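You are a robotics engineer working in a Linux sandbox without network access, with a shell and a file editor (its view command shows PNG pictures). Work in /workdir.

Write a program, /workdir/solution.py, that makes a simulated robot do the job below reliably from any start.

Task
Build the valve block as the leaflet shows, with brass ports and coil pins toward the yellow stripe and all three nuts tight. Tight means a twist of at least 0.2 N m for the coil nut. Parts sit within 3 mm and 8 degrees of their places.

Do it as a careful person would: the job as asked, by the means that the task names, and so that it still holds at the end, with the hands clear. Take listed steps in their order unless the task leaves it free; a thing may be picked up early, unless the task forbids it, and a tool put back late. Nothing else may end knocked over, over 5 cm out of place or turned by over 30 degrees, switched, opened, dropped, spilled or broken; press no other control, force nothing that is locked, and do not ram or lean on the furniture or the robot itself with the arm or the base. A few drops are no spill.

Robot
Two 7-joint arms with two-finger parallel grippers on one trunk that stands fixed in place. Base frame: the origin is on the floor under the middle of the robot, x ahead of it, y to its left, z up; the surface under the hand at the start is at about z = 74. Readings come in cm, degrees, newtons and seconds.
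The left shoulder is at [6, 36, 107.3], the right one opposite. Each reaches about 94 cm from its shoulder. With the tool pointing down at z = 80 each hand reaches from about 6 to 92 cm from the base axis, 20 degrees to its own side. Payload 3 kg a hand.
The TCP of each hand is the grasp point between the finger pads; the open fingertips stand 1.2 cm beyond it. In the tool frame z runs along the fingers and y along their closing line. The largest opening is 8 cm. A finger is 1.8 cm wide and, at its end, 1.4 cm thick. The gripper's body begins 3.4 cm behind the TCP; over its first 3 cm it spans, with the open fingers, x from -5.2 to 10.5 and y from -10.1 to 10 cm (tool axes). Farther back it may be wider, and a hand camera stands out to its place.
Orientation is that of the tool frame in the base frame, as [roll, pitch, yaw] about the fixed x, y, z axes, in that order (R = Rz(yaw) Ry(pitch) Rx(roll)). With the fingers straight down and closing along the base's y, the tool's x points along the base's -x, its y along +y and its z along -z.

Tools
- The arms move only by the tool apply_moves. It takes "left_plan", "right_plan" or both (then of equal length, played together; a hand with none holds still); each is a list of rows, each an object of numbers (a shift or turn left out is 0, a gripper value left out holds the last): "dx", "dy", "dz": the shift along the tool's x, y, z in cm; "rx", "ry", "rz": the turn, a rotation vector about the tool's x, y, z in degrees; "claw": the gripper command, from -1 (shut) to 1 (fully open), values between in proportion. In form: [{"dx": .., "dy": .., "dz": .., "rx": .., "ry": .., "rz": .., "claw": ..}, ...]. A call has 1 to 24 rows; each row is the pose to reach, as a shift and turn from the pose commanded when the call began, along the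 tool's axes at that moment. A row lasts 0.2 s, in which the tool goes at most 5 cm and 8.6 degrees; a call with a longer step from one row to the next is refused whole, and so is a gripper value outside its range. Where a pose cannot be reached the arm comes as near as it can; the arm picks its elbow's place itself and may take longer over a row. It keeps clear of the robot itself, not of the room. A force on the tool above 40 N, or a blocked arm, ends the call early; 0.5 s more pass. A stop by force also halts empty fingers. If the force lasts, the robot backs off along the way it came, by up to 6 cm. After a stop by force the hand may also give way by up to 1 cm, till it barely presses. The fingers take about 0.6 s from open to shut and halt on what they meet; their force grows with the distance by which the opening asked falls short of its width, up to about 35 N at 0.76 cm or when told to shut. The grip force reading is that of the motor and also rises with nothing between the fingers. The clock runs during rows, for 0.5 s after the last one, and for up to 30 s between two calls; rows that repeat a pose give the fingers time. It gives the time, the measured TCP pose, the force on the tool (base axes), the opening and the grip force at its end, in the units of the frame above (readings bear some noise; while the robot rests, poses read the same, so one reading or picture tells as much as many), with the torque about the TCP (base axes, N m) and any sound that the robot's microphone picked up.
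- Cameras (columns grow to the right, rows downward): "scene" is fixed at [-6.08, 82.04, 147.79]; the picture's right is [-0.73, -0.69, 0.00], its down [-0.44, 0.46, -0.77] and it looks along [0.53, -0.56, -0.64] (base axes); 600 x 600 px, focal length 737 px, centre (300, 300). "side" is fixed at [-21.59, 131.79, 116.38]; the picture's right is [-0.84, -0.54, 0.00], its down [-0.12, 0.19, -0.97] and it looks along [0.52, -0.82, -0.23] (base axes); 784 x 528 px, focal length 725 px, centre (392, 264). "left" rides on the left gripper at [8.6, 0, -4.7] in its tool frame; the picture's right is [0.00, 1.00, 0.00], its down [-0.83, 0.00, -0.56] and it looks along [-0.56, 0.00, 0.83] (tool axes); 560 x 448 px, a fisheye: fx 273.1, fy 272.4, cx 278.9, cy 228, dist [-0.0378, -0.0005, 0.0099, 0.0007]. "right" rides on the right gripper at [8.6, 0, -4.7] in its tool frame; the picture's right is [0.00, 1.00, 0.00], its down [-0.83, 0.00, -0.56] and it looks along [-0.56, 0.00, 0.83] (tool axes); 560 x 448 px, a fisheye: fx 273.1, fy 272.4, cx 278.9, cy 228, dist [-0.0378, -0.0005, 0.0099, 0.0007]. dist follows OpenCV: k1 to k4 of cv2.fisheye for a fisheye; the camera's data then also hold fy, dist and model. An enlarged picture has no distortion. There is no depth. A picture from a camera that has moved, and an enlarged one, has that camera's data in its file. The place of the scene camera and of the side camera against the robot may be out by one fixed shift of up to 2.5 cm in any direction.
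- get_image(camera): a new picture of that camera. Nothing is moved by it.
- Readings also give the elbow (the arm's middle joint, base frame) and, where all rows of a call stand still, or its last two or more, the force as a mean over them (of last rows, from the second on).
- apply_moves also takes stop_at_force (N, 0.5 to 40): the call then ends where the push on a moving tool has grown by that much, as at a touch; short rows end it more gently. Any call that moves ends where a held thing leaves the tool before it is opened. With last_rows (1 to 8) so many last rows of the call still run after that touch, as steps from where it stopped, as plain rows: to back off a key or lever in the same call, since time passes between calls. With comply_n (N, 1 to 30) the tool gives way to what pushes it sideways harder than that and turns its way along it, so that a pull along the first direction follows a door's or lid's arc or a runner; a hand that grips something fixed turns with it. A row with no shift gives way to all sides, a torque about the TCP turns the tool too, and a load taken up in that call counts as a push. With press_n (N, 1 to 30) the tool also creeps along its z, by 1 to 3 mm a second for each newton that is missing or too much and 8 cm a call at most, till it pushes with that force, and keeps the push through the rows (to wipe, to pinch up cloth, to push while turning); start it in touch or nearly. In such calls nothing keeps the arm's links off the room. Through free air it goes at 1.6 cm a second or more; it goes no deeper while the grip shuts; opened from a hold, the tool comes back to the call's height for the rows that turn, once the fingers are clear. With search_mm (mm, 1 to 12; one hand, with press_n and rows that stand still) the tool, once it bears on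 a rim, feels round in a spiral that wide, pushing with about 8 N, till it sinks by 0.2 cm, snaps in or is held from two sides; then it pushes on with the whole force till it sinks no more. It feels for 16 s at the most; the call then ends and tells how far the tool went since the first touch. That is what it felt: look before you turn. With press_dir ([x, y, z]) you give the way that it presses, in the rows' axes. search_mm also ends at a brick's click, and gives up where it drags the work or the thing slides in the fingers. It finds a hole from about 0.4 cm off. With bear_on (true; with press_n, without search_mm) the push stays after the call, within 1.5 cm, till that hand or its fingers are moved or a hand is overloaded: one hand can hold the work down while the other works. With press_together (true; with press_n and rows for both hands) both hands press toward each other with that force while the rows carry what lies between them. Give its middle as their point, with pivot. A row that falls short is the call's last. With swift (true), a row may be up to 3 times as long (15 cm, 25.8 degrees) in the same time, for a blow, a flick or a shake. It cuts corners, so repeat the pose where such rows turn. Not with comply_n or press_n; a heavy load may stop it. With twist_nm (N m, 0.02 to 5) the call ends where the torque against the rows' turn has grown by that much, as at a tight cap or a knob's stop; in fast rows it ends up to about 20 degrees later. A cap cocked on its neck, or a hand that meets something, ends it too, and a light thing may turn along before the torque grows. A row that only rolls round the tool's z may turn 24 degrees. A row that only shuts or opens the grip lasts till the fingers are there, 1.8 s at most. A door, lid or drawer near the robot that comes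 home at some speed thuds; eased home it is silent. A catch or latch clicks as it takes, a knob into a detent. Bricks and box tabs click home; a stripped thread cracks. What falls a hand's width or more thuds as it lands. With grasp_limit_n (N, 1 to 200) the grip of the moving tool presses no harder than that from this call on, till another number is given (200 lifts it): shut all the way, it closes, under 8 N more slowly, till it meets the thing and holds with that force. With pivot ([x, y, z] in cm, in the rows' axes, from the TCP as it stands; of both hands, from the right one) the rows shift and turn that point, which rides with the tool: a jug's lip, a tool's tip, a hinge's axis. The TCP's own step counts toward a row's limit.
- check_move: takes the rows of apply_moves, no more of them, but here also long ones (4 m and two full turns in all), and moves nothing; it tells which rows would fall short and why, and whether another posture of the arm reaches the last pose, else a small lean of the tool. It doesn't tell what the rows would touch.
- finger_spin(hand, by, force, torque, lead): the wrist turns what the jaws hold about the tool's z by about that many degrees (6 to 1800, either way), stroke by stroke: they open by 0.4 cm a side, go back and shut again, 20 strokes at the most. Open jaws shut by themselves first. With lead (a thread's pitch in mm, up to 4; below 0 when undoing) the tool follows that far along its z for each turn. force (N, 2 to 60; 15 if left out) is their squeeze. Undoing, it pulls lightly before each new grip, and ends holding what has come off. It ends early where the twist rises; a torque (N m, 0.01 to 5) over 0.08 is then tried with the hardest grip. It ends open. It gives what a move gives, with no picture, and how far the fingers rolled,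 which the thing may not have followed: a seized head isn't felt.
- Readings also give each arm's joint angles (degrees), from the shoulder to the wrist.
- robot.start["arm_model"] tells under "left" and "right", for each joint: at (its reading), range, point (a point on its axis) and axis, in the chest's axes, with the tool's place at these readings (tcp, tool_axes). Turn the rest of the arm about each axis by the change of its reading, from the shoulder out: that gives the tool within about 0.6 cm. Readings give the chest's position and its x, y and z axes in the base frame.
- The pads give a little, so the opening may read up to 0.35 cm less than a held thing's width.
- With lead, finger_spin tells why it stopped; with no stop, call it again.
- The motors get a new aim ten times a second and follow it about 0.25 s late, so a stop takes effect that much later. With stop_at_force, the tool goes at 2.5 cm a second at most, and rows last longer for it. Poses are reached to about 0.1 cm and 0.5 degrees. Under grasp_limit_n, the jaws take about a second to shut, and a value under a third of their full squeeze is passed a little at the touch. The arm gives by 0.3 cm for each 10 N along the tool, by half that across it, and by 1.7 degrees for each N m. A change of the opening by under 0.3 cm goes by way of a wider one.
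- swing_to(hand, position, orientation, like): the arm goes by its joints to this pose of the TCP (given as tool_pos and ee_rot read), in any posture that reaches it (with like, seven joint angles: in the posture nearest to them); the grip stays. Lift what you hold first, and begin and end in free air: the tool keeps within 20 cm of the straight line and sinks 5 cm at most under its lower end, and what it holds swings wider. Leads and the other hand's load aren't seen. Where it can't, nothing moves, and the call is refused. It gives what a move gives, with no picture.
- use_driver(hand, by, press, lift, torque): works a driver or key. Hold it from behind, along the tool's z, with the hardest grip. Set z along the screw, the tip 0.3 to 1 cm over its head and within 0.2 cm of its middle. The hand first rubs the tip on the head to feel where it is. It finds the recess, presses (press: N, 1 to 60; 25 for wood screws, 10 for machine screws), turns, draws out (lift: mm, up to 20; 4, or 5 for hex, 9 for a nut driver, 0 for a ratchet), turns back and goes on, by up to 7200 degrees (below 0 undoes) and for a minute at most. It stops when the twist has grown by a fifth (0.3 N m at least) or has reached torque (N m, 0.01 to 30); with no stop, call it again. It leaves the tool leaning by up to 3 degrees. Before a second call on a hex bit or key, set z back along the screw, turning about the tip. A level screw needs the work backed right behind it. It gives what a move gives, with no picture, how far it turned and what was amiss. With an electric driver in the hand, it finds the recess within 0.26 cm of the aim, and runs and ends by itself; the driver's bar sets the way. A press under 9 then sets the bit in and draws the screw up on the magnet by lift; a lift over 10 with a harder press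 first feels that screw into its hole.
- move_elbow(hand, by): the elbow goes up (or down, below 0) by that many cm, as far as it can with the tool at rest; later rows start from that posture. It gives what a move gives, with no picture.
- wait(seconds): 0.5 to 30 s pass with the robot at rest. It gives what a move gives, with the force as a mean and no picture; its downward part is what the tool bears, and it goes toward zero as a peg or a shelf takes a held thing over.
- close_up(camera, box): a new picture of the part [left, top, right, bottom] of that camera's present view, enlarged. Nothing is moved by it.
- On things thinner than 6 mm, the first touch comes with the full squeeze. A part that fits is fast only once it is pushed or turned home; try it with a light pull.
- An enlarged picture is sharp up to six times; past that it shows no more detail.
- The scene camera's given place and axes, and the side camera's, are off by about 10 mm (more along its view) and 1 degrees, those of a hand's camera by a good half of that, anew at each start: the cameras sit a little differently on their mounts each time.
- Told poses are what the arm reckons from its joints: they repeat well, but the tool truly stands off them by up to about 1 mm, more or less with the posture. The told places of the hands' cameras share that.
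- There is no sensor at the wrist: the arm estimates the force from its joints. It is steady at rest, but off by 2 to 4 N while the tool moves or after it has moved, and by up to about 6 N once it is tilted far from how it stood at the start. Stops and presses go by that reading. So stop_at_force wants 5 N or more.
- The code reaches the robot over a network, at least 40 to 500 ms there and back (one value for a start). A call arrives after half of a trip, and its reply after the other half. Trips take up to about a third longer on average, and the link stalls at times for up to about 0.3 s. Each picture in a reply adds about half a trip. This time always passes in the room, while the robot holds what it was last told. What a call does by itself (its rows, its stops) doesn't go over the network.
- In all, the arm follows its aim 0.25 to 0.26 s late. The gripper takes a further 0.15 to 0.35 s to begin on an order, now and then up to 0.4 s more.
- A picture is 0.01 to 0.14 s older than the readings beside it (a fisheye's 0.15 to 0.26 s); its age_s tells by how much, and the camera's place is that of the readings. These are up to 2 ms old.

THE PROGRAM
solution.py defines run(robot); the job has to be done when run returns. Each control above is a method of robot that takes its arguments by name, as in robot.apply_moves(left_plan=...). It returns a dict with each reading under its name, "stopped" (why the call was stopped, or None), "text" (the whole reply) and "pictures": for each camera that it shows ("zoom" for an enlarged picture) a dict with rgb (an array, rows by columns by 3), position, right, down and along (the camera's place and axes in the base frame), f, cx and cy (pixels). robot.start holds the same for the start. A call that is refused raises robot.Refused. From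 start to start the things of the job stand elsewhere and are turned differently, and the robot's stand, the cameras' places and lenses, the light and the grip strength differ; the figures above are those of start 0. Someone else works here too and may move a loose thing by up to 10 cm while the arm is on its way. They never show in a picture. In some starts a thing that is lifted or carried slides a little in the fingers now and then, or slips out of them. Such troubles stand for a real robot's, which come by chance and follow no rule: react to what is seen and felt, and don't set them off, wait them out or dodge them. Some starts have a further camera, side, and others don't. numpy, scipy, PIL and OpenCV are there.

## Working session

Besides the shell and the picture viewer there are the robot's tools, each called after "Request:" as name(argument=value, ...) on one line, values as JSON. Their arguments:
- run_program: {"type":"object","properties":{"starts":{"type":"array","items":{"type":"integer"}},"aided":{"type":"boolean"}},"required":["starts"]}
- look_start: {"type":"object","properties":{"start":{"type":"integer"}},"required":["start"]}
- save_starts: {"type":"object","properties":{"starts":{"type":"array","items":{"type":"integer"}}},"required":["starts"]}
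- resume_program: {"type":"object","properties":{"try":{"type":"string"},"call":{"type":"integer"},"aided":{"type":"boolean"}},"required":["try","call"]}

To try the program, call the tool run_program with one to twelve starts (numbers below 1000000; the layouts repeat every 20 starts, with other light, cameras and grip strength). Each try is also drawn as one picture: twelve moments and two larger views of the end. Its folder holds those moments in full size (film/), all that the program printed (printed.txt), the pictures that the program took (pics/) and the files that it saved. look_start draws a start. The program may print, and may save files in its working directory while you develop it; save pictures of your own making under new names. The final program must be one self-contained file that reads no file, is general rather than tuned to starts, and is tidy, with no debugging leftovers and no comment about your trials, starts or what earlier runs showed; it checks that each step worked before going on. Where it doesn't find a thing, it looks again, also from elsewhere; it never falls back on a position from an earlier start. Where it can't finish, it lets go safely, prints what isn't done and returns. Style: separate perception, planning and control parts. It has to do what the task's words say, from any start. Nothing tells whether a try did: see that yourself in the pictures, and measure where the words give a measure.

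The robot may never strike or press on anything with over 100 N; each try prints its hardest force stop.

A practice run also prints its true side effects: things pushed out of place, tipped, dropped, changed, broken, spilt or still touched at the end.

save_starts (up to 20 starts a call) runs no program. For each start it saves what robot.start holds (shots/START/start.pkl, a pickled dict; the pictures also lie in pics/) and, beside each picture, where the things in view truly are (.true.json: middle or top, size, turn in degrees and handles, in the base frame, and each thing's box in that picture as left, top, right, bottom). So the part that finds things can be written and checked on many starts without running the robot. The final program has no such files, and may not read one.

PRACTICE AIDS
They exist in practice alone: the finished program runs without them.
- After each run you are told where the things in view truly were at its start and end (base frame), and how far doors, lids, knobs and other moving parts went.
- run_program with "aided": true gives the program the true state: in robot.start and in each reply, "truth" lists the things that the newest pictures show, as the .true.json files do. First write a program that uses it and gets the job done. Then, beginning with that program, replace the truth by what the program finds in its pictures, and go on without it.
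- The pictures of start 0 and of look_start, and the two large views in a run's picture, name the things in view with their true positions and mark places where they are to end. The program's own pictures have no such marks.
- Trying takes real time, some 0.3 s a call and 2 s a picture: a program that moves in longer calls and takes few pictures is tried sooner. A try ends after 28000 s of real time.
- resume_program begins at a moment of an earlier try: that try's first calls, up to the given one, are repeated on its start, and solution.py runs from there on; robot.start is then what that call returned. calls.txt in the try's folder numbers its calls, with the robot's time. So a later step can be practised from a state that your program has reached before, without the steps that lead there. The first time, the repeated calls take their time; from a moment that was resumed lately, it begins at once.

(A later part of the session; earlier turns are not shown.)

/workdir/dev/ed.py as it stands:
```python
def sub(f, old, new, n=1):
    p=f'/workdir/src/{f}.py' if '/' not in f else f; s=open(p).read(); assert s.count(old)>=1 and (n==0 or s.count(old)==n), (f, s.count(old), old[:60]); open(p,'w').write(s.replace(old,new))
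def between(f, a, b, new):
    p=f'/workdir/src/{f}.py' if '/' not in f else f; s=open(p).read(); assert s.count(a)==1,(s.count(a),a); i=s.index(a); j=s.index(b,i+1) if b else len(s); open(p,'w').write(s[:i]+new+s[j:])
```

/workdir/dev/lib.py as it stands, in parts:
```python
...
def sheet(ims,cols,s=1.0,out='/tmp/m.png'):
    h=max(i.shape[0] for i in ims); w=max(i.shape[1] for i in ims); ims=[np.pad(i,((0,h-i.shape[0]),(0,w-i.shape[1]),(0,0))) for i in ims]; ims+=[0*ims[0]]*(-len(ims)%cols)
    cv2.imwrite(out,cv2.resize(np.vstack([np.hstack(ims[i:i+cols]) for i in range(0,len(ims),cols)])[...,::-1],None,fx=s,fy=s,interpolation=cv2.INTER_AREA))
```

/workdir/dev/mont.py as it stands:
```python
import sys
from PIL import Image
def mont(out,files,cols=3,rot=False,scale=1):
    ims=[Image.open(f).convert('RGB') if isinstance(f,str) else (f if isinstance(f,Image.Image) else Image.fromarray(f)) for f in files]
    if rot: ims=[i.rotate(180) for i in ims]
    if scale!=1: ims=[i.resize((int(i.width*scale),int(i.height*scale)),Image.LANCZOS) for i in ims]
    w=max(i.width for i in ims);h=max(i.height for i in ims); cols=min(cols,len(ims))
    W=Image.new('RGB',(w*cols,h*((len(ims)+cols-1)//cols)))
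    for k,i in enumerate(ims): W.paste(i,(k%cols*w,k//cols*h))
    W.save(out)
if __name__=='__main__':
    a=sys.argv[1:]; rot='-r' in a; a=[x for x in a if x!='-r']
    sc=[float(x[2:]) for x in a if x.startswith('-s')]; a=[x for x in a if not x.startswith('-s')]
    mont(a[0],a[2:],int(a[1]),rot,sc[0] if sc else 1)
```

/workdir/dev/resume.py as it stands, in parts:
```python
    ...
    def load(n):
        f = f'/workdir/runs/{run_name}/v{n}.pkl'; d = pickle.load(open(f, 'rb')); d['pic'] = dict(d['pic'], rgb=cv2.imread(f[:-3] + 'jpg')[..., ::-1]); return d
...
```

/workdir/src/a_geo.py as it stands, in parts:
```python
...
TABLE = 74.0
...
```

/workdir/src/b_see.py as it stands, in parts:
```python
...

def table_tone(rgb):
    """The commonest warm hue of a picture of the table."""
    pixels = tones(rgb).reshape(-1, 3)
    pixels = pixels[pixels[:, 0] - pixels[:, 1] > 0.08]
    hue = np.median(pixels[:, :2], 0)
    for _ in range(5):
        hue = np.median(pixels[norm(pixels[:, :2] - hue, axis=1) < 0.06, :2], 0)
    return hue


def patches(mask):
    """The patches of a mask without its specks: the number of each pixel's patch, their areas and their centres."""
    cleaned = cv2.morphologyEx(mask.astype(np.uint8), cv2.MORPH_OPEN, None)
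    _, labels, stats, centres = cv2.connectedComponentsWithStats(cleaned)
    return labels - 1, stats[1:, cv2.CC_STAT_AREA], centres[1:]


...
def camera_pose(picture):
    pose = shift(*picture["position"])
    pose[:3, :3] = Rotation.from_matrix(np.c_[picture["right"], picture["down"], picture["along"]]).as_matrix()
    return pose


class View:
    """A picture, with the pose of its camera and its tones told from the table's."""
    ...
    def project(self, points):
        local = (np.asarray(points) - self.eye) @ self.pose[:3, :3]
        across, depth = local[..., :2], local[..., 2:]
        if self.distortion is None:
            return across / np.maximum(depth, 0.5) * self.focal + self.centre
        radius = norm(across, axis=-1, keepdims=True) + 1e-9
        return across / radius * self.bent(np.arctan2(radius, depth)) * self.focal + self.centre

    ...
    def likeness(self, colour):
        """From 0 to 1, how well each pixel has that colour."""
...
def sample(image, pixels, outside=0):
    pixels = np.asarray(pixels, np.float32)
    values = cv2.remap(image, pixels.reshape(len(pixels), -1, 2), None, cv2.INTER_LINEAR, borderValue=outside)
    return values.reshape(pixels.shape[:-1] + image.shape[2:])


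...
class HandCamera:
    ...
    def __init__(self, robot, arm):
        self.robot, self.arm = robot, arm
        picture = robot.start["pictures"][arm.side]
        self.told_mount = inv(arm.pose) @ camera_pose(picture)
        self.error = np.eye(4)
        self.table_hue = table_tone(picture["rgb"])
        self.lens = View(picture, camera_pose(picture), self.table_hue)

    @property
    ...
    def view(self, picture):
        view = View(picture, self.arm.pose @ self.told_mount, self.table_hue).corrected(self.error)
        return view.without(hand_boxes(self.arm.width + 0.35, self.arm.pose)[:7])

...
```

Request:
run_program(starts=[1001,1002,1003,1004,1005,1006,1007,1008,1009,1010])

```text
start 1001: the program ran to its end; ended at 68 s after 51 calls; force stops 0; side effects: none; picture: runs/028_start1001/film.png
truly, at the start (base frame, cm): valve manifold middle [42.2, 18.6, 78.5], turned -39.0 degrees; seal plate middle [48.3, 45.2, 75.6], turned -111.0 degrees; valve body middle [55.5, 37.2, 75.2], turned -174.0 degrees; solenoid coil middle [38.2, -15.1, 75.4], turned 124.0 degrees; seal plate middle [46.0, 39.4, 75.6], turned -111.0 degrees; valve body middle [51.8, 55.2, 75.2], turned 27.0 degrees; solenoid coil middle [28.3, -5.5, 75.4], turned 178.0 degrees; seal plate middle [43.8, 33.6, 75.6], turned -111.0 degrees; valve body middle [58.7, 19.6, 75.2], turned 82.0 degrees; solenoid coil middle [63.9, -26.1, 75.4], turned -126.0 degrees; coil nut middle [59.7, 12.0, 74.7], turned 73.0 degrees; coil nut middle [44.0, 6.4, 74.7], turned -151.0 degrees; coil nut middle [38.7, 5.1, 74.7], turned 12.0 degrees; leaflet middle [78.7, 22.4, 87.3], turned -90.0 degrees; seal rest middle [46.0, 39.4, 74.7], turned -111.0 degrees
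truly, at the end (base frame, cm): valve manifold middle [42.2, 18.6, 78.5], turned -39.0 degrees; seal plate middle [48.3, 45.2, 75.6], turned -111.0 degrees; valve body middle [55.5, 37.2, 75.2], turned -174.0 degrees; solenoid coil middle [38.2, -15.1, 75.4], turned 124.0 degrees; seal plate middle [46.0, 39.4, 75.6], turned -111.0 degrees; valve body middle [51.8, 55.2, 75.2], turned 27.0 degrees; solenoid coil middle [28.3, -5.5, 75.4], turned 178.0 degrees; seal plate middle [43.8, 33.6, 75.6], turned -111.0 degrees; valve body middle [58.7, 19.6, 75.2], turned 82.0 degrees; solenoid coil middle [63.9, -26.1, 75.4], turned -126.0 degrees; coil nut middle [59.7, 12.0, 74.7], turned 73.0 degrees; coil nut middle [44.0, 6.4, 74.7], turned -151.0 degrees; coil nut middle [38.7, 5.1, 74.7], turned 12.0 degrees; blue plug middle [34.0, 69.5, 74.7], turned -90.0 degrees; blue plug middle [34.0, 75.5, 74.7], turned -90.0 degrees; blue air hose middle [46.0, 72.5, 74.3]
Looking again: the leaflet was not found.
Looking again: the leaflet was not found.
Looking again: the leaflet was not found.
Giving up: the things of the job were not found.
Not done: station 1 lacks its plate, body, coil, nut.
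Not done: station 2 lacks its plate, body, coil, nut.
Not done: station 3 lacks its plate, body, coil, nut.

start 1002: the program ran to its end; ended at 1276 s after 599 calls; force stops 0; side effects: none; picture: runs/028_start1002/film.png
truly, at the start (base frame, cm): valve manifold middle [60.4, 23.7, 78.5], turned 12.0 degrees; seal plate middle [51.1, 47.7, 75.6], turned -112.0 degrees; valve body middle [47.6, 58.4, 75.2], turned 103.0 degrees; solenoid coil middle [83.4, -1.6, 75.4], turned 177.0 degrees; seal plate middle [48.7, 41.9, 75.6], turned -112.0 degrees; valve body middle [39.2, 39.6, 75.2], turned 174.0 degrees; solenoid coil middle [74.3, -1.5, 75.4], turned 82.0 degrees; seal plate middle [46.3, 36.2, 75.6], turned -112.0 degrees; valve body middle [62.8, 36.4, 75.2], turned 106.0 degrees; solenoid coil middle [47.1, -25.0, 75.4], turned -43.0 degrees; coil nut middle [51.6, 1.9, 74.7], turned 68.0 degrees; coil nut middle [39.6, -5.3, 74.7], turned -178.0 degrees; coil nut middle [43.7, 0.1, 74.7], turned 137.0 degrees; seal rest middle [48.7, 41.9, 74.7], turned -112.0 degrees; leaflet middle [86.7, 26.9, 87.3], turned -91.0 degrees
truly, at the end (base frame, cm): valve manifold middle [60.6, 23.2, 78.5], turned 8.0 degrees; seal plate middle [65.4, 24.0, 77.0], turned 9.0 degrees; valve body middle [54.6, 21.9, 78.4], turned 8.0 degrees; solenoid coil middle [65.3, 24.4, 80.8], turned 8.0 degrees; seal plate middle [60.0, 23.2, 77.0], turned 7.0 degrees; valve body middle [60.0, 22.8, 78.4], turned 9.0 degrees; solenoid coil middle [59.9, 23.5, 80.8], turned 7.0 degrees; seal plate middle [54.5, 22.3, 77.0], turned 8.0 degrees; valve body middle [65.4, 23.6, 78.4], turned 9.0 degrees; solenoid coil middle [54.4, 22.7, 80.8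], turned 8.0 degrees; coil nut middle [59.8, 24.1, 82.9], turned 36.0 degrees; coil nut middle [54.4, 23.3, 82.9], turned 146.0 degrees; coil nut middle [65.3, 24.9, 82.9], turned 99.0 degrees; blue plug middle [44.1, 69.5, 74.7], turned -90.0 degrees; blue plug middle [44.1, 75.5, 74.7], turned -90.0 degrees; green plug middle [44.1, 81.5, 74.7], turned -90.0 degrees

start 1003: the program ran to its end; ended at 1289 s after 612 calls; force stops 0; side effects: none; picture: runs/028_start1003/film.png
truly, at the start (base frame, cm): valve manifold middle [58.0, 22.2, 78.5], turned -171.0 degrees; seal plate middle [46.8, 43.3, 75.6], turned -84.0 degrees; valve body middle [63.4, 47.6, 75.2], turned 132.0 degrees; solenoid coil middle [40.3, -25.2, 75.4], turned 75.0 degrees; seal plate middle [47.5, 37.2, 75.6], turned -84.0 degrees; valve body middle [41.8, 59.0, 75.2], turned 15.0 degrees; solenoid coil middle [64.4, 8.6, 75.4], turned 144.0 degrees; seal plate middle [48.2, 31.0, 75.6], turned -84.0 degrees; valve body middle [42.6, 12.5, 75.2], turned 68.0 degrees; solenoid coil middle [54.7, 13.3, 75.4], turned 13.0 degrees; coil nut middle [56.3, -19.0, 74.7], turned -116.0 degrees; coil nut middle [72.8, -25.7, 74.7], turned 19.0 degrees; coil nut middle [46.4, -11.8, 74.7], turned -127.0 degrees; seal rest middle [47.5, 37.2, 74.7], turned -84.0 degrees; leaflet middle [83.8, 23.3, 87.3], turned -91.0 degrees
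truly, at the end (base frame, cm): valve manifold middle [58.0, 22.4, 78.5], turned -174.0 degrees; seal plate middle [53.2, 21.8, 77.0], turned -174.0 degrees; valve body middle [64.0, 23.4, 78.4], turned -175.0 degrees; solenoid coil middle [58.6, 22.1, 80.8], turned -173.0 degrees; seal plate middle [64.1, 23.0, 77.0], turned -175.0 degrees; valve body middle [58.6, 22.8, 78.4], turned -174.0 degrees; solenoid coil middle [64.1, 22.6, 80.8], turned -175.0 degrees; seal plate middle [58.6, 22.4, 77.0], turned -175.0 degrees; valve body middle [53.1, 22.2, 78.4], turned -175.0 degrees; solenoid coil middle [53.2, 21.5, 80.8], turned -175.0 degrees; coil nut middle [53.3, 20.8, 82.9], turned 24.0 degrees; coil nut middle [58.7, 21.4, 82.9], turned 168.0 degrees; coil nut middle [64.2, 22.0, 82.9], turned 18.0 degrees; blue plug middle [44.0, 69.5, 74.7], turned -90.0 degrees; blue plug middle [44.0, 75.5, 74.7], turned -90.0 degrees; green plug middle [44.0, 81.5, 74.7], turned -90.0 degrees

start 1004: the program ran to its end; ended at 1278 s after 601 calls; force stops 0; side effects: none; picture: runs/028_start1004/film.png
truly, at the start (base frame, cm): valve manifold middle [47.8, 7.8, 78.5], turned 70.0 degrees; seal plate middle [38.9, 43.1, 75.6], turned -90.0 degrees; valve body middle [32.1, 20.9, 75.2], turned 26.0 degrees; solenoid coil middle [46.6, -16.1, 75.4], turned -170.0 degrees; seal plate middle [38.8, 36.9, 75.6], turned -90.0 degrees; valve body middle [49.2, 35.5, 75.2], turned 92.0 degrees; solenoid coil middle [40.9, -20.5, 75.4], turned -171.0 degrees; seal plate middle [38.8, 30.7, 75.6], turned -90.0 degrees; valve body middle [58.0, 50.3, 75.2], turned -13.0 degrees; solenoid coil middle [41.3, -10.8, 75.4], turned -3.0 degrees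; coil nut middle [29.8, -16.7, 74.7], turned -67.0 degrees; coil nut middle [34.0, -24.9, 74.7], turned 27.0 degrees; coil nut middle [35.2, 9.3, 74.7], turned 85.0 degrees; leaflet middle [80.2, 11.3, 87.3], turned -98.0 degrees; seal rest middle [38.8, 36.9, 74.7], turned -90.0 degrees
truly, at the end (base frame, cm): valve manifold middle [47.6, 7.8, 78.5], turned 66.0 degrees; seal plate middle [49.6, 12.2, 77.0], turned 65.0 degrees; valve body middle [45.5, 2.1, 78.4], turned 65.0 degrees; solenoid coil middle [47.0, 7.3, 80.8], turned 64.0 degrees; seal plate middle [47.3, 7.2, 77.0], turned 65.0 degrees; valve body middle [47.7, 7.0, 78.4], turned 65.0 degrees; solenoid coil middle [44.7, 2.3, 80.8], turned 64.0 degrees; seal plate middle [45.1, 2.2, 77.0], turned 65.0 degrees; valve body middle [50.0, 12.0, 78.4], turned 65.0 degrees; solenoid coil middle [49.3, 12.3, 80.8], turned 63.0 degrees; coil nut middle [46.5, 7.6, 82.9], turned -53.0 degrees; coil nut middle [48.7, 12.6, 82.9], turned 42.0 degrees; coil nut middle [44.2, 2.6, 82.9], turned 96.0 degrees; blue plug middle [34.0, 69.5, 74.7], turned -90.0 degrees; blue plug middle [34.0, 75.5, 74.7], turned -90.0 degrees; blue air hose middle [46.0, 72.5, 74.3]

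start 1005: the program ran to its end; ended at 1357 s after 614 calls; force stops 0; side effects: none; picture: runs/028_start1005/film.png
truly, at the start (base frame, cm): valve manifold middle [54.5, 8.5, 78.5], turned -46.0 degrees; seal plate middle [53.5, 44.6, 75.6], turned -99.0 degrees; valve body middle [69.2, 14.1, 75.2], turned -51.0 degrees; solenoid coil middle [71.3, 1.1, 75.4], turned 86.0 degrees; seal plate middle [52.6, 38.5, 75.6], turned -99.0 degrees; valve body middle [43.2, 27.3, 75.2], turned -46.0 degrees; solenoid coil middle [52.1, -9.7, 75.4], turned -71.0 degrees; seal plate middle [51.6, 32.4, 75.6], turned -99.0 degrees; valve body middle [64.1, 30.4, 75.2], turned 98.0 degrees; solenoid coil middle [48.3, -23.1, 75.4], turned -5.0 degrees; coil nut middle [65.1, -26.9, 74.7], turned 89.0 degrees; coil nut middle [70.6, 7.0, 74.7], turned 122.0 degrees; coil nut middle [39.4, 5.0, 74.7], turned 137.0 degrees; seal rest middle [52.6, 38.5, 74.7], turned -99.0 degrees
truly, at the end (base frame, cm): valve manifold middle [54.8, 8.8, 78.5], turned -50.0 degrees; seal plate middle [57.9, 5.0, 77.0], turned -50.0 degrees; valve body middle [50.5, 13.1, 78.4], turned -51.0 degrees; solenoid coil middle [58.2, 5.3, 80.8], turned -51.0 degrees; seal plate middle [54.5, 9.2, 77.0], turned -50.0 degrees; valve body middle [54.1, 9.0, 78.4], turned -50.0 degrees; solenoid coil middle [54.7, 9.4, 80.8], turned -51.0 degrees; seal plate middle [50.9, 13.4, 77.0], turned -50.0 degrees; valve body middle [57.7, 4.8, 78.4], turned -50.0 degrees; solenoid coil middle [51.1, 13.7, 80.8], turned -51.0 degrees; coil nut middle [51.6, 14.1, 82.9], turned -12.0 degrees; coil nut middle [58.7, 5.7, 82.9], turned 20.0 degrees; coil nut middle [55.2,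 9.9, 82.9], turned 49.0 degrees; blue plug middle [44.1, 69.5, 74.7], turned -90.0 degrees; blue plug middle [44.1, 75.5, 74.7], turned -90.0 degrees; green plug middle [44.1, 81.5, 74.7], turned -90.0 degrees
Tightening nut 3: the hands have no room beside each other.

start 1006: the program ran to its end; ended at 1217 s after 571 calls; force stops 0; side effects: none; picture: runs/028_start1006/film.png
truly, at the start (base frame, cm): valve manifold middle [53.0, 9.4, 78.5], turned -90.0 degrees; seal plate middle [48.4, 44.2, 75.6], turned -112.0 degrees; valve body middle [52.6, 24.8, 75.2], turned 125.0 degrees; solenoid coil middle [60.1, 17.6, 75.4], turned 96.0 degrees; seal plate middle [46.1, 38.4, 75.6], turned -112.0 degrees; valve body middle [62.4, 31.1, 75.2], turned 58.0 degrees; solenoid coil middle [44.8, -18.5, 75.4], turned -112.0 degrees; seal plate middle [43.8, 32.7, 75.6], turned -112.0 degrees; valve body middle [38.1, 23.3, 75.2], turned 120.0 degrees; solenoid coil middle [55.8, -5.0, 75.4], turned -113.0 degrees; coil nut middle [42.3, -4.0, 74.7], turned -73.0 degrees; coil nut middle [44.6, 14.4, 74.7], turned 164.0 degrees; coil nut middle [40.6, 8.3, 74.7], turned -163.0 degrees; seal rest middle [46.1, 38.4, 74.7], turned -112.0 degrees; leaflet middle [81.7, 11.5, 87.3], turned -81.0 degrees
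truly, at the end (base frame, cm): valve manifold middle [52.9, 9.2, 78.5], turned -92.0 degrees; seal plate middle [52.7, 4.3, 77.0], turned -93.0 degrees; valve body middle [52.8, 15.3, 78.4], turned -92.0 degrees; solenoid coil middle [53.1, 4.3, 80.8], turned -93.0 degrees; seal plate middle [53.2, 15.3, 77.0], turned -92.0 degrees; valve body middle [52.6, 9.9, 78.4], turned -93.0 degrees; solenoid coil middle [53.6, 15.3, 80.8], turned -92.0 degrees; seal plate middle [53.0, 9.8, 77.0], turned -92.0 degrees; valve body middle [52.4, 4.4, 78.4], turned -92.0 degrees; solenoid coil middle [53.3, 9.8, 80.8], turned -94.0 degrees; coil nut middle [54.2, 15.3, 82.9], turned 159.0 degrees; coil nut middle [53.7, 4.3, 82.9], turned 33.0 degrees; coil nut middle [54.0, 9.8, 82.9], turned 61.0 degrees; blue plug middle [39.1, 64.5, 74.7], turned -90.0 degrees; blue plug middle [39.1, 70.5, 74.7], turned -90.0 degrees; green plug middle [39.1, 76.5, 74.7], turned -90.0 degrees

start 1007: the program ran to its end; ended at 1306 s after 604 calls; force stops 0; side effects: none; picture: runs/028_start1007/film.png
truly, at the start (base frame, cm): valve manifold middle [41.2, 9.8, 78.5], turned -16.0 degrees; seal plate middle [44.6, 45.1, 75.6], turned -101.0 degrees; valve body middle [49.3, 21.3, 75.2], turned -87.0 degrees; solenoid coil middle [59.2, 0.3, 75.4], turned 97.0 degrees; seal plate middle [43.4, 39.0, 75.6], turned -101.0 degrees; valve body middle [67.3, 8.9, 75.2], turned 10.0 degrees; solenoid coil middle [48.9, -13.7, 75.4], turned 123.0 degrees; seal plate middle [42.3, 32.9, 75.6], turned -101.0 degrees; valve body middle [53.7, 32.0, 75.2], turned -43.0 degrees; solenoid coil middle [39.6, -13.5, 75.4], turned 94.0 degrees; coil nut middle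 [56.9, 12.8, 74.7], turned -94.0 degrees; coil nut middle [35.5, -21.1, 74.7], turned -80.0 degrees; coil nut middle [79.3, -9.8, 74.7], turned 130.0 degrees; seal rest middle [43.4, 39.0, 74.7], turned -101.0 degrees; leaflet middle [84.5, 20.7, 87.3], turned -84.0 degrees
truly, at the end (base frame, cm): valve manifold middle [41.5, 9.7, 78.5], turned -18.0 degrees; seal plate middle [46.1, 8.2, 77.0], turned -18.0 degrees; valve body middle [35.5, 11.2, 78.4], turned -19.0 degrees; solenoid coil middle [46.3, 8.5, 80.8], turned -17.0 degrees; seal plate middle [41.0, 9.8, 77.0], turned -18.0 degrees; valve body middle [40.8, 9.5, 78.4], turned -18.0 degrees; solenoid coil middle [35.9, 11.9, 80.8], turned -16.0 degrees; seal plate middle [35.7, 11.5, 77.0], turned -18.0 degrees; valve body middle [46.1, 7.8, 78.4], turned -18.0 degrees; solenoid coil middle [41.1, 10.2, 80.8], turned -19.0 degrees; coil nut middle [41.3, 10.8, 82.9], turned -159.0 degrees; coil nut middle [36.0, 12.5, 82.9], turned -146.0 degrees; coil nut middle [46.5, 9.1, 82.9], turned 76.0 degrees; blue plug middle [39.0, 64.5, 74.7], turned -90.0 degrees; blue plug middle [39.0, 70.5, 74.7], turned -90.0 degrees; green plug middle [39.0, 76.5, 74.7], turned -90.0 degrees
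Station 1: the fingers missed the blue body.

start 1008: the program ran to its end; ended at 1419 s after 583 calls; force stops 0; side effects: none; picture: runs/028_start1008/film.png
truly, at the start (base frame, cm): valve manifold middle [59.4, 8.6, 78.5], turned 161.0 degrees; seal plate middle [46.6, 46.0, 75.6], turned -122.0 degrees; valve body middle [65.7, 39.9, 75.2], turned 101.0 degrees; solenoid coil middle [57.7, -10.7, 75.4], turned -26.0 degrees; seal plate middle [43.4, 40.8, 75.6], turned -122.0 degrees; valve body middle [59.9, 32.4, 75.2], turned 81.0 degrees; solenoid coil middle [63.8, -24.9, 75.4], turned -80.0 degrees; seal plate middle [40.1, 35.5, 75.6], turned -122.0 degrees; valve body middle [59.6, 48.1, 75.2], turned 98.0 degrees; solenoid coil middle [68.0, -1.9, 75.4], turned 155.0 degrees; coil nut middle [56.5, 21.0, 74.7], turned 57.0 degrees; coil nut middle [39.0, 9.8, 74.7], turned 35.0 degrees; coil nut middle [51.5, -14.3, 74.7], turned -114.0 degrees; seal rest middle [43.4, 40.8, 74.7], turned -122.0 degrees
truly, at the end (base frame, cm): valve manifold middle [59.6, 8.8, 78.5], turned 158.0 degrees; seal plate middle [60.2, 8.6, 77.0], turned 157.0 degrees; valve body middle [65.4, 6.8, 78.4], turned 158.0 degrees; solenoid coil middle [60.1, 8.2, 80.8], turned 157.0 degrees; seal plate middle [65.3, 6.5, 77.0], turned 158.0 degrees; valve body middle [60.3, 8.9, 78.4], turned 157.0 degrees; solenoid coil middle [65.1, 6.1, 80.8], turned 159.0 degrees; seal plate middle [55.1, 10.6, 77.0], turned 157.0 degrees; valve body middle [55.2, 11.0, 78.4], turned 157.0 degrees; solenoid coil middle [54.9, 10.3, 80.8], turned 156.0 degrees; coil nut middle [64.9, 5.6, 82.9], turned -177.0 degrees; coil nut middle [54.7, 9.7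, 82.9], turned 151.0 degrees; coil nut middle [59.8, 7.6, 82.9], turned -1.0 degrees; blue plug middle [44.0, 69.5, 74.7], turned -90.0 degrees; blue plug middle [44.0, 75.5, 74.7], turned -90.0 degrees; green plug middle [44.0, 81.5, 74.7], turned -90.0 degrees

start 1009: the program ran to its end; ended at 1277 s after 623 calls; force stops 0; side effects: none; picture: runs/028_start1009/film.png
truly, at the start (base frame, cm): valve manifold middle [49.0, -6.6, 78.5], turned -99.0 degrees; seal plate middle [31.5, 28.1, 75.6], turned -95.0 degrees; valve body middle [58.7, 15.4, 75.2], turned 22.0 degrees; solenoid coil middle [34.8, -10.5, 75.4], turned 21.0 degrees; seal plate middle [30.9, 21.9, 75.6], turned -95.0 degrees; valve body middle [49.0, 9.6, 75.2], turned -27.0 degrees; solenoid coil middle [38.2, -30.5, 75.4], turned -67.0 degrees; seal plate middle [30.4, 15.8, 75.6], turned -95.0 degrees; valve body middle [45.9, 23.8, 75.2], turned 81.0 degrees; solenoid coil middle [61.9, -35.7, 75.4], turned 47.0 degrees; coil nut middle [37.3, -21.4, 74.7], turned 131.0 degrees; coil nut middle [57.9, -25.7, 74.7], turned 107.0 degrees; coil nut middle [41.7, -35.8, 74.7], turned 104.0 degrees; leaflet middle [78.8, -7.7, 87.3], turned -84.0 degrees
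truly, at the end (base frame, cm): valve manifold middle [49.1, -6.7, 78.5], turned -101.0 degrees; seal plate middle [48.2, -11.6, 77.0], turned -100.0 degrees; valve body middle [49.8, -0.7, 78.4], turned -102.0 degrees; solenoid coil middle [48.6, -11.7, 80.8], turned -102.0 degrees; seal plate middle [49.2, -6.2, 77.0], turned -101.0 degrees; valve body middle [48.8, -6.1, 78.4], turned -101.0 degrees; solenoid coil middle [50.6, -0.8, 80.8], turned -102.0 degrees; seal plate middle [50.3, -0.8, 77.0], turned -101.0 degrees; valve body middle [47.8, -11.5, 78.4], turned -101.0 degrees; solenoid coil middle [49.6, -6.3, 80.8], turned -102.0 degrees; coil nut middle [49.2, -11.7, 82.9], turned -7.0 degrees; coil nut middle [50.2, -6.3, 82.9], turned -42.0 degrees; coil nut middle [51.2, -0.9, 82.9], turned -43.0 degrees; blue plug middle [34.0, 59.5, 74.7], turned -90.0 degrees; blue plug middle [34.0, 65.5, 74.7], turned -90.0 degrees; blue air hose middle [46.0, 62.5, 74.3]
Station 3: the fingers missed the nut.

start 1010: the program ran to its end; ended at 1347 s after 601 calls; force stops 0; side effects: none; picture: runs/028_start1010/film.png
truly, at the start (base frame, cm): valve manifold middle [39.8, -4.6, 78.5], turned -134.0 degrees; seal plate middle [42.3, 36.4, 75.6], turned -102.0 degrees; valve body middle [45.5, 15.1, 75.2], turned 80.0 degrees; solenoid coil middle [50.4, 22.9, 75.4], turned 116.0 degrees; seal plate middle [41.0, 30.4, 75.6], turned -102.0 degrees; valve body middle [51.7, 33.7, 75.2], turned -66.0 degrees; solenoid coil middle [64.8, -24.2, 75.4], turned 85.0 degrees; seal plate middle [39.7, 24.3, 75.6], turned -102.0 degrees; valve body middle [31.7, 16.6, 75.2], turned 58.0 degrees; solenoid coil middle [37.7, -41.4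, 75.4], turned 111.0 degrees; coil nut middle [38.6, -17.6, 74.7], turned 95.0 degrees; coil nut middle [56.8, 12.9, 74.7], turned 90.0 degrees; coil nut middle [34.9, -24.1, 74.7], turned 129.0 degrees; leaflet middle [77.8, 13.0, 87.3], turned -83.0 degrees; seal rest middle [41.0, 30.4, 74.7], turned -102.0 degrees
truly, at the end (base frame, cm): valve manifold middle [40.0, -4.6, 78.5], turned -137.0 degrees; seal plate middle [44.4, -0.4, 77.0], turned -137.0 degrees; valve body middle [44.2, -0.1, 78.4], turned -137.0 degrees; solenoid coil middle [40.7, -4.5, 80.8], turned -137.0 degrees; seal plate middle [36.4, -7.9, 77.0], turned -138.0 degrees; valve body middle [40.2, -3.9, 78.4], turned -137.0 degrees; solenoid coil middle [44.7, -0.7, 80.8], turned -138.0 degrees; seal plate middle [40.4, -4.2, 77.0], turned -137.0 degrees; valve body middle [36.2, -7.6, 78.4], turned -138.0 degrees; solenoid coil middle [36.7, -8.2, 80.8], turned -136.0 degrees; coil nut middle [37.1, -8.7, 82.9], turned -89.0 degrees; coil nut middle [45.1, -1.1, 82.9], turned -84.0 degrees; coil nut middle [41.1, -4.9, 82.9], turned -50.0 degrees; blue plug middle [34.0, 59.5, 74.7], turned -90.0 degrees; blue plug middle [34.0, 65.5, 74.7], turned -90.0 degrees; blue air hose middle [46.0, 62.5, 74.3]
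```

```bash
cd /workdir; ls runs/028_start1001 runs/028_start1001/pics | head -50; cat runs/028_start1001/pics/$(ls runs/028_start1001/pics | grep json | sed -n 5p)
```

```text
runs/028_start1001:
calls.txt
film
film.png
pics
printed.txt
solution.py

runs/028_start1001/pics:
000_left.json
000_left.png
000_right.json
000_right.png
000_scene.json
000_scene.png
000_side.json
000_side.png
003_left.json
003_left.png
006_left.json
006_left.png
008_left.json
008_left.png
014_right.json
014_right.png
016_right.json
016_right.png
019_right.json
019_right.png
022_right.json
022_right.png
024_right.json
024_right.png
026_right.json
026_right.png
034_left.json
034_left.png
036_left.json
036_left.png
039_left.json
039_left.png
042_left.json
042_left.png
044_left.json
044_left.png
050_left.json
050_left.png
056_right.json
056_right.png
058_right.json
{"position": [41.0, 20.01, 114.8], "right": [0.0017, 1.0, -0.0015], "down": [0.9434, -0.0012, 0.3316], "along": [0.3316, -0.002, -0.9434], "f": 273.1, "cx": 278.9, "cy": 228.0, "fy": 272.4, "dist": [-0.0378, -0.0005, 0.0099, 0.0007], "model": "fisheye", "age_s": 0.219}
```

View /workdir/runs/028_start1001/film.png

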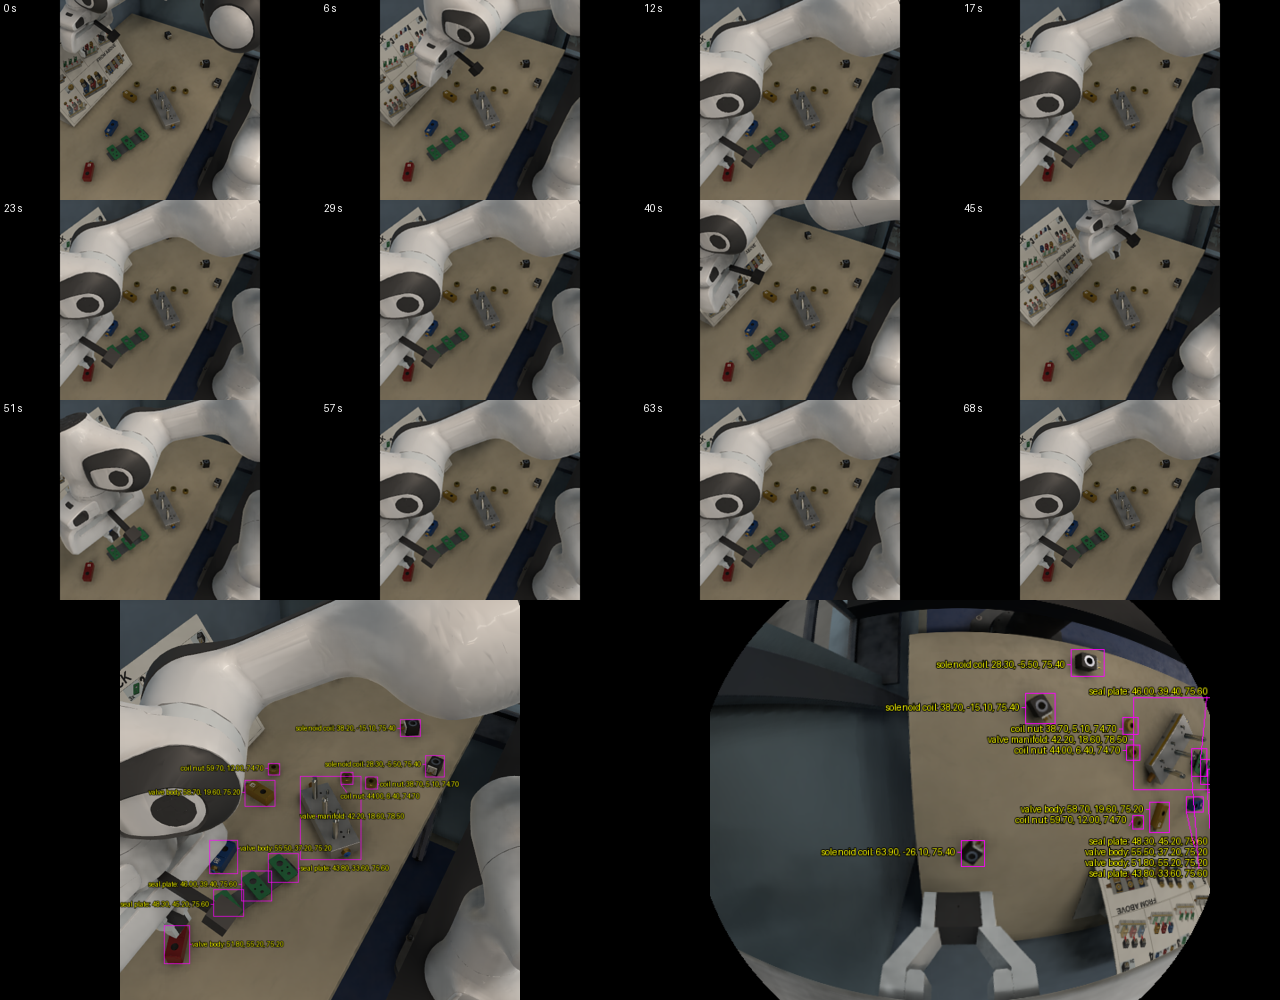

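```bash
cd /workdir/dev; cat data.py; cat >> lib.py <<'E'
def run_views(run):
    """Views of a run without hooks: name -> (view, rgb)."""
    import json
    d=glob.glob(f'/workdir/runs/{run}*/pics')[0]; out={}; hue={s:table_tone(cv2.imread(f'{d}/000_{s}.png')[...,::-1]) for s in ('left','right')}
    for f in sorted(glob.glob(d+'/*.json')):
        name=f.split('/')[-1][:-5]; s=name.split('_')[1]
        if s in hue:
            p=json.load(open(f)); p['rgb']=cv2.imread(f[:-4]+'png')[...,::-1]; out[name]=(View(p,camera_pose(p),hue[s]),p['rgb'])
    return out
E
cat > t_a.py <<'E'
from lib import *
V=run_views('028_start1001'); ims=[]
for n in ('003_left','006_left','014_right'):
    v,rgb=V[n]
    ims+=[rgb[::-1,::-1],(255*np.dstack([v.likeness('table'),v.likeness('grey'),v.likeness('black')])).astype('u1')[::-1,::-1], np.clip(128+v.tones*(600,600,0),0,255).astype('u1')[::-1,::-1][...,[0,2,1]]]
sheet(ims,3,.85)
E
python3 t_a.py
```

```text
import pickle,glob,sys,numpy as np
sys.path.insert(0,'/workdir/dev')
from mont import mont
np.set_printoptions(precision=2,suppress=True,linewidth=200)
def sets():
    for f in sorted(glob.glob('/workdir/runs/01[45]_start*/data.pkl')): yield int(f.split('start')[1].split('/')[0]),pickle.load(open(f,'rb'))
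```

View /tmp/m.png

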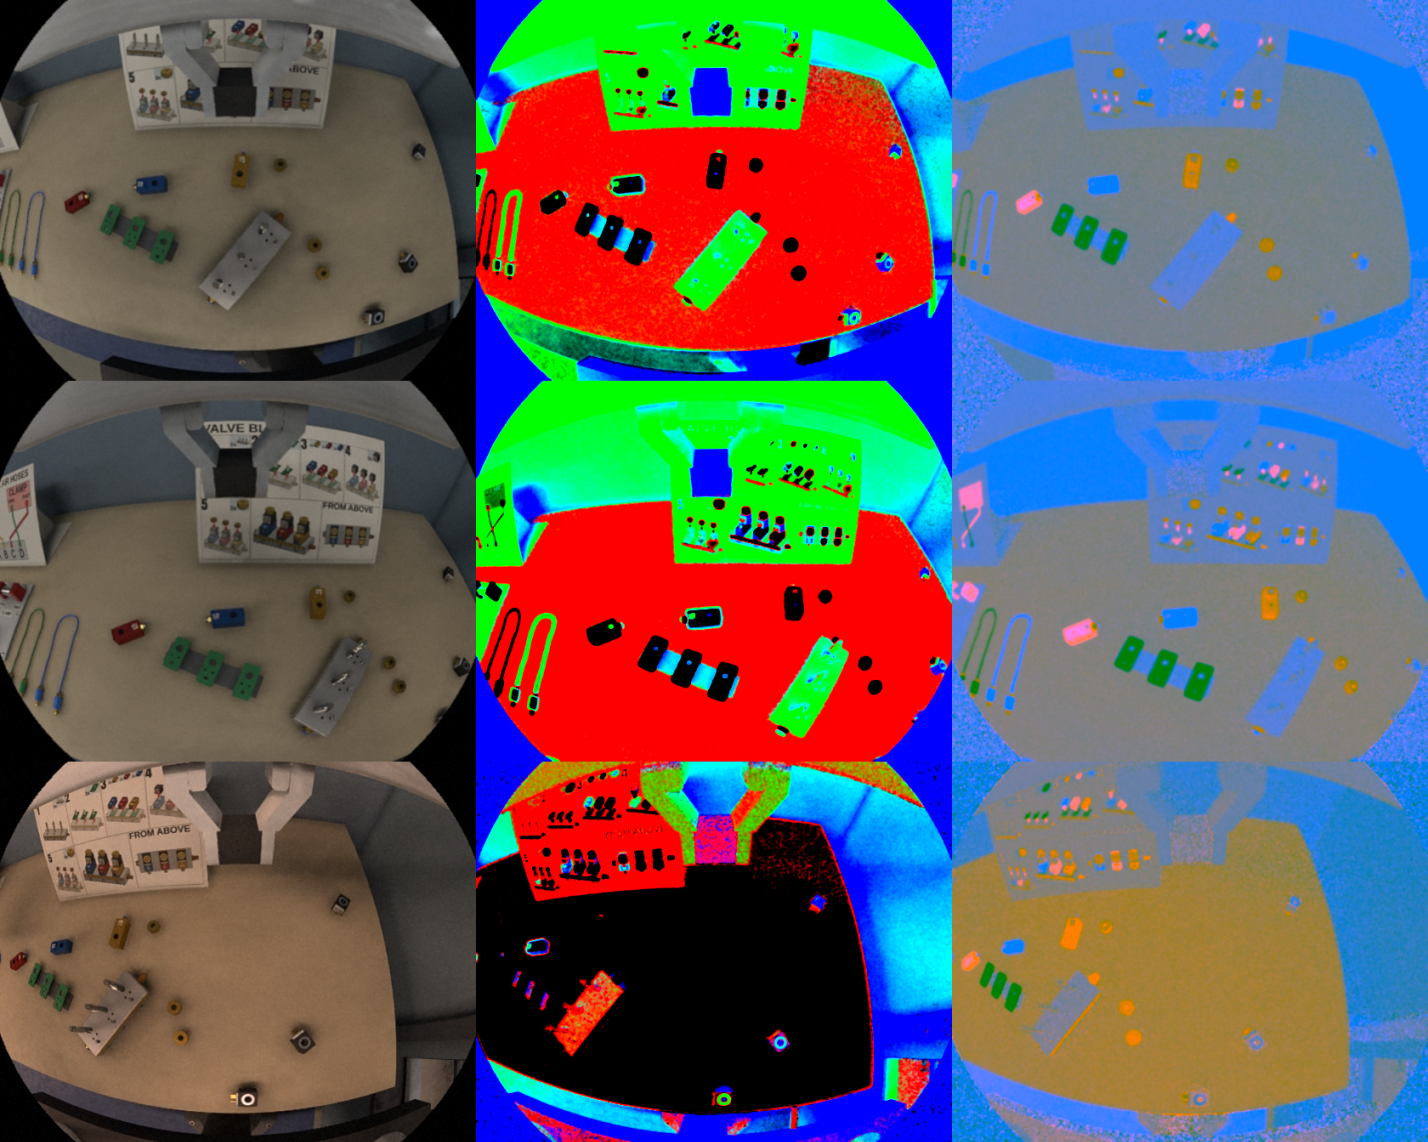

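Request:
save_starts(starts=[1001,100,101,102,103,104,105,106,107,108,109,110,111,112,113,114,115,116,117,118])

```text
shots/1001: start.pkl, pics/000_scene.true.json, pics/000_right.true.json, pics/000_left.true.json, pics/000_side.true.json
shots/100: start.pkl, pics/000_scene.true.json, pics/000_right.true.json, pics/000_left.true.json, pics/000_side.true.json
shots/101: start.pkl, pics/000_scene.true.json, pics/000_right.true.json, pics/000_left.true.json, pics/000_side.true.json
shots/102: start.pkl, pics/000_scene.true.json, pics/000_right.true.json, pics/000_left.true.json, pics/000_side.true.json
shots/103: start.pkl, pics/000_scene.true.json, pics/000_right.true.json, pics/000_left.true.json, pics/000_side.true.json
shots/104: start.pkl, pics/000_scene.true.json, pics/000_right.true.json, pics/000_left.true.json, pics/000_side.true.json
shots/105: start.pkl, pics/000_scene.true.json, pics/000_right.true.json, pics/000_left.true.json, pics/000_side.true.json
shots/106: start.pkl, pics/000_scene.true.json, pics/000_right.true.json, pics/000_left.true.json, pics/000_side.true.json
shots/107: start.pkl, pics/000_scene.true.json, pics/000_right.true.json, pics/000_left.true.json, pics/000_side.true.json
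shots/108: start.pkl, pics/000_scene.true.json, pics/000_right.true.json, pics/000_left.true.json, pics/000_side.true.json
shots/109: start.pkl, pics/000_scene.true.json, pics/000_right.true.json, pics/000_left.true.json, pics/000_side.true.json
shots/110: start.pkl, pics/000_scene.true.json, pics/000_right.true.json, pics/000_left.true.json, pics/000_side.true.json
shots/111: start.pkl, pics/000_scene.true.json, pics/000_right.true.json, pics/000_left.true.json, pics/000_side.true.json
shots/112: start.pkl, pics/000_scene.true.json, pics/000_right.true.json, pics/000_left.true.json, pics/000_side.true.json
shots/113: start.pkl, pics/000_scene.true.json, pics/000_right.true.json, pics/000_left.true.json, pics/000_side.true.json
shots/114: start.pkl, pics/000_scene.true.json, pics/000_right.true.json, pics/000_left.true.json, pics/000_side.true.json
shots/115: start.pkl, pics/000_scene.true.json, pics/000_right.true.json, pics/000_left.true.json, pics/000_side.true.json
shots/116: start.pkl, pics/000_scene.true.json, pics/000_right.true.json, pics/000_left.true.json, pics/000_side.true.json
shots/117: start.pkl, pics/000_scene.true.json, pics/000_right.true.json, pics/000_left.true.json, pics/000_side.true.json
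shots/118: start.pkl, pics/000_scene.true.json, pics/000_right.true.json, pics/000_left.true.json, pics/000_side.true.json
```

```bash
cd /workdir/dev; cat > e1.py <<'E'
from ed import *
between('b_see','def table_tone(rgb):','def patches(','''def table_tone(view):
    """The commonest hue of the table right under a camera."""
    spots = np.dstack(np.broadcast_arrays(*np.meshgrid(np.arange(-5.0, 12), np.arange(-18.0, 19)), TABLE))
    return np.median(sample(view.tones, view.project(spots + view.eye * (1, 1, 0))), (0, 1))[:2]


''')
sub('b_see','''        self.table_hue = table_tone(picture["rgb"])
        self.lens = View(picture, camera_pose(picture), self.table_hue)
''','''        self.lens = View(picture, camera_pose(picture), table_hue=0.0)
        self.table_hue = table_tone(self.lens)
''')
sub('/workdir/dev/lib.py',"hue={s:table_tone(cv2.imread(f'{d}/000_{s}.png')[...,::-1]) for s in ('left','right')}","P={s:dict(json.load(open(f'{d}/000_{s}.json')),rgb=cv2.imread(f'{d}/000_{s}.png')[...,::-1]) for s in ('left','right')}; hue={s:table_tone(View(p,camera_pose(p),0.)) for s,p in P.items()}")
E
python3 e1.py; head -c 900 ../shots/100/pics/000_left.true.json
```

```text
{"time_s": 0.0, "things": [{"name": "valve manifold", "centre": [46.7, 7.9, 78.5], "size": [19.8, 6.4, 9.0], "yaw": -176.0, "tilt": 0, "foot_top_z": [74.0, 83.0], "box": [98, -43, 230, 113]}, {"name": "seal plate", "centre": [45.9, 47.8, 75.6], "size": [2.8, 6.0, 0.4], "yaw": -105.0, "tilt": 0, "foot_top_z": [75.4, 75.8], "box": [435, 19, 487, 77]}, {"name": "valve body", "centre": [54.1, 37.5, 75.2], "size": [2.8, 6.8, 2.4], "yaw": 178.0, "tilt": 0, "foot_top_z": [74.0, 76.4], "box": [367, 69, 422, 99]}, {"name": "solenoid coil", "centre": [55.1, 21.7, 75.4], "size": [2.8, 4.4, 2.8], "yaw": -62.0,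 "tilt": 0, "foot_top_z": [74.0, 76.8], "box": [269, 64, 300, 99]}, {"name": "seal plate", "centre": [44.3, 41.8, 75.6], "size": [2.8, 6.0, 0.4], "yaw": -105.0, "tilt": 0, "foot_top_z": [75.4, 75.8], "box": [401, -1, 457, 56]}, {"name": "valve body", "centre": [43.5, 62.4, 75.2], "size": [2.8, 
```

Request:
save_starts(starts=[119,120,121,122,123,124,125,126,127,128,129,130,131,132,133,134,135,136,137,138])

```text
shots/119: start.pkl, pics/000_scene.true.json, pics/000_right.true.json, pics/000_left.true.json, pics/000_side.true.json
shots/120: start.pkl, pics/000_scene.true.json, pics/000_right.true.json, pics/000_left.true.json, pics/000_side.true.json
shots/121: start.pkl, pics/000_scene.true.json, pics/000_right.true.json, pics/000_left.true.json, pics/000_side.true.json
shots/122: start.pkl, pics/000_scene.true.json, pics/000_right.true.json, pics/000_left.true.json, pics/000_side.true.json
shots/123: start.pkl, pics/000_scene.true.json, pics/000_right.true.json, pics/000_left.true.json, pics/000_side.true.json
shots/124: start.pkl, pics/000_scene.true.json, pics/000_right.true.json, pics/000_left.true.json, pics/000_side.true.json
shots/125: start.pkl, pics/000_scene.true.json, pics/000_right.true.json, pics/000_left.true.json, pics/000_side.true.json
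shots/126: start.pkl, pics/000_scene.true.json, pics/000_right.true.json, pics/000_left.true.json, pics/000_side.true.json
shots/127: start.pkl, pics/000_scene.true.json, pics/000_right.true.json, pics/000_left.true.json, pics/000_side.true.json
shots/128: start.pkl, pics/000_scene.true.json, pics/000_right.true.json, pics/000_left.true.json, pics/000_side.true.json
shots/129: start.pkl, pics/000_scene.true.json, pics/000_right.true.json, pics/000_left.true.json, pics/000_side.true.json
shots/130: start.pkl, pics/000_scene.true.json, pics/000_right.true.json, pics/000_left.true.json, pics/000_side.true.json
shots/131: start.pkl, pics/000_scene.true.json, pics/000_right.true.json, pics/000_left.true.json, pics/000_side.true.json
shots/132: start.pkl, pics/000_scene.true.json, pics/000_right.true.json, pics/000_left.true.json, pics/000_side.true.json
shots/133: start.pkl, pics/000_scene.true.json, pics/000_right.true.json, pics/000_left.true.json, pics/000_side.true.json
shots/134: start.pkl, pics/000_scene.true.json, pics/000_right.true.json, pics/000_left.true.json, pics/000_side.true.json
shots/135: start.pkl, pics/000_scene.true.json, pics/000_right.true.json, pics/000_left.true.json, pics/000_side.true.json
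shots/136: start.pkl, pics/000_scene.true.json, pics/000_right.true.json, pics/000_left.true.json, pics/000_side.true.json
shots/137: start.pkl, pics/000_scene.true.json, pics/000_right.true.json, pics/000_left.true.json, pics/000_side.true.json
shots/138: start.pkl, pics/000_scene.true.json, pics/000_right.true.json, pics/000_left.true.json, pics/000_side.true.json
```

Request:
save_starts(starts=[139,140,141,142,143,144,145,146,147,148,149,150,151,152,153,154,155,156,157,158])

```text
shots/139: start.pkl, pics/000_scene.true.json, pics/000_right.true.json, pics/000_left.true.json, pics/000_side.true.json
shots/140: start.pkl, pics/000_scene.true.json, pics/000_right.true.json, pics/000_left.true.json, pics/000_side.true.json
shots/141: start.pkl, pics/000_scene.true.json, pics/000_right.true.json, pics/000_left.true.json, pics/000_side.true.json
shots/142: start.pkl, pics/000_scene.true.json, pics/000_right.true.json, pics/000_left.true.json, pics/000_side.true.json
shots/143: start.pkl, pics/000_scene.true.json, pics/000_right.true.json, pics/000_left.true.json, pics/000_side.true.json
shots/144: start.pkl, pics/000_scene.true.json, pics/000_right.true.json, pics/000_left.true.json, pics/000_side.true.json
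shots/145: start.pkl, pics/000_scene.true.json, pics/000_right.true.json, pics/000_left.true.json, pics/000_side.true.json
shots/146: start.pkl, pics/000_scene.true.json, pics/000_right.true.json, pics/000_left.true.json, pics/000_side.true.json
shots/147: start.pkl, pics/000_scene.true.json, pics/000_right.true.json, pics/000_left.true.json, pics/000_side.true.json
shots/148: start.pkl, pics/000_scene.true.json, pics/000_right.true.json, pics/000_left.true.json, pics/000_side.true.json
shots/149: start.pkl, pics/000_scene.true.json, pics/000_right.true.json, pics/000_left.true.json, pics/000_side.true.json
shots/150: start.pkl, pics/000_scene.true.json, pics/000_right.true.json, pics/000_left.true.json, pics/000_side.true.json
shots/151: start.pkl, pics/000_scene.true.json, pics/000_right.true.json, pics/000_left.true.json, pics/000_side.true.json
shots/152: start.pkl, pics/000_scene.true.json, pics/000_right.true.json, pics/000_left.true.json, pics/000_side.true.json
shots/153: start.pkl, pics/000_scene.true.json, pics/000_right.true.json, pics/000_left.true.json, pics/000_side.true.json
shots/154: start.pkl, pics/000_scene.true.json, pics/000_right.true.json, pics/000_left.true.json, pics/000_side.true.json
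shots/155: start.pkl, pics/000_scene.true.json, pics/000_right.true.json, pics/000_left.true.json, pics/000_side.true.json
shots/156: start.pkl, pics/000_scene.true.json, pics/000_right.true.json, pics/000_left.true.json, pics/000_side.true.json
shots/157: start.pkl, pics/000_scene.true.json, pics/000_right.true.json, pics/000_left.true.json, pics/000_side.true.json
shots/158: start.pkl, pics/000_scene.true.json, pics/000_right.true.json, pics/000_left.true.json, pics/000_side.true.json
```

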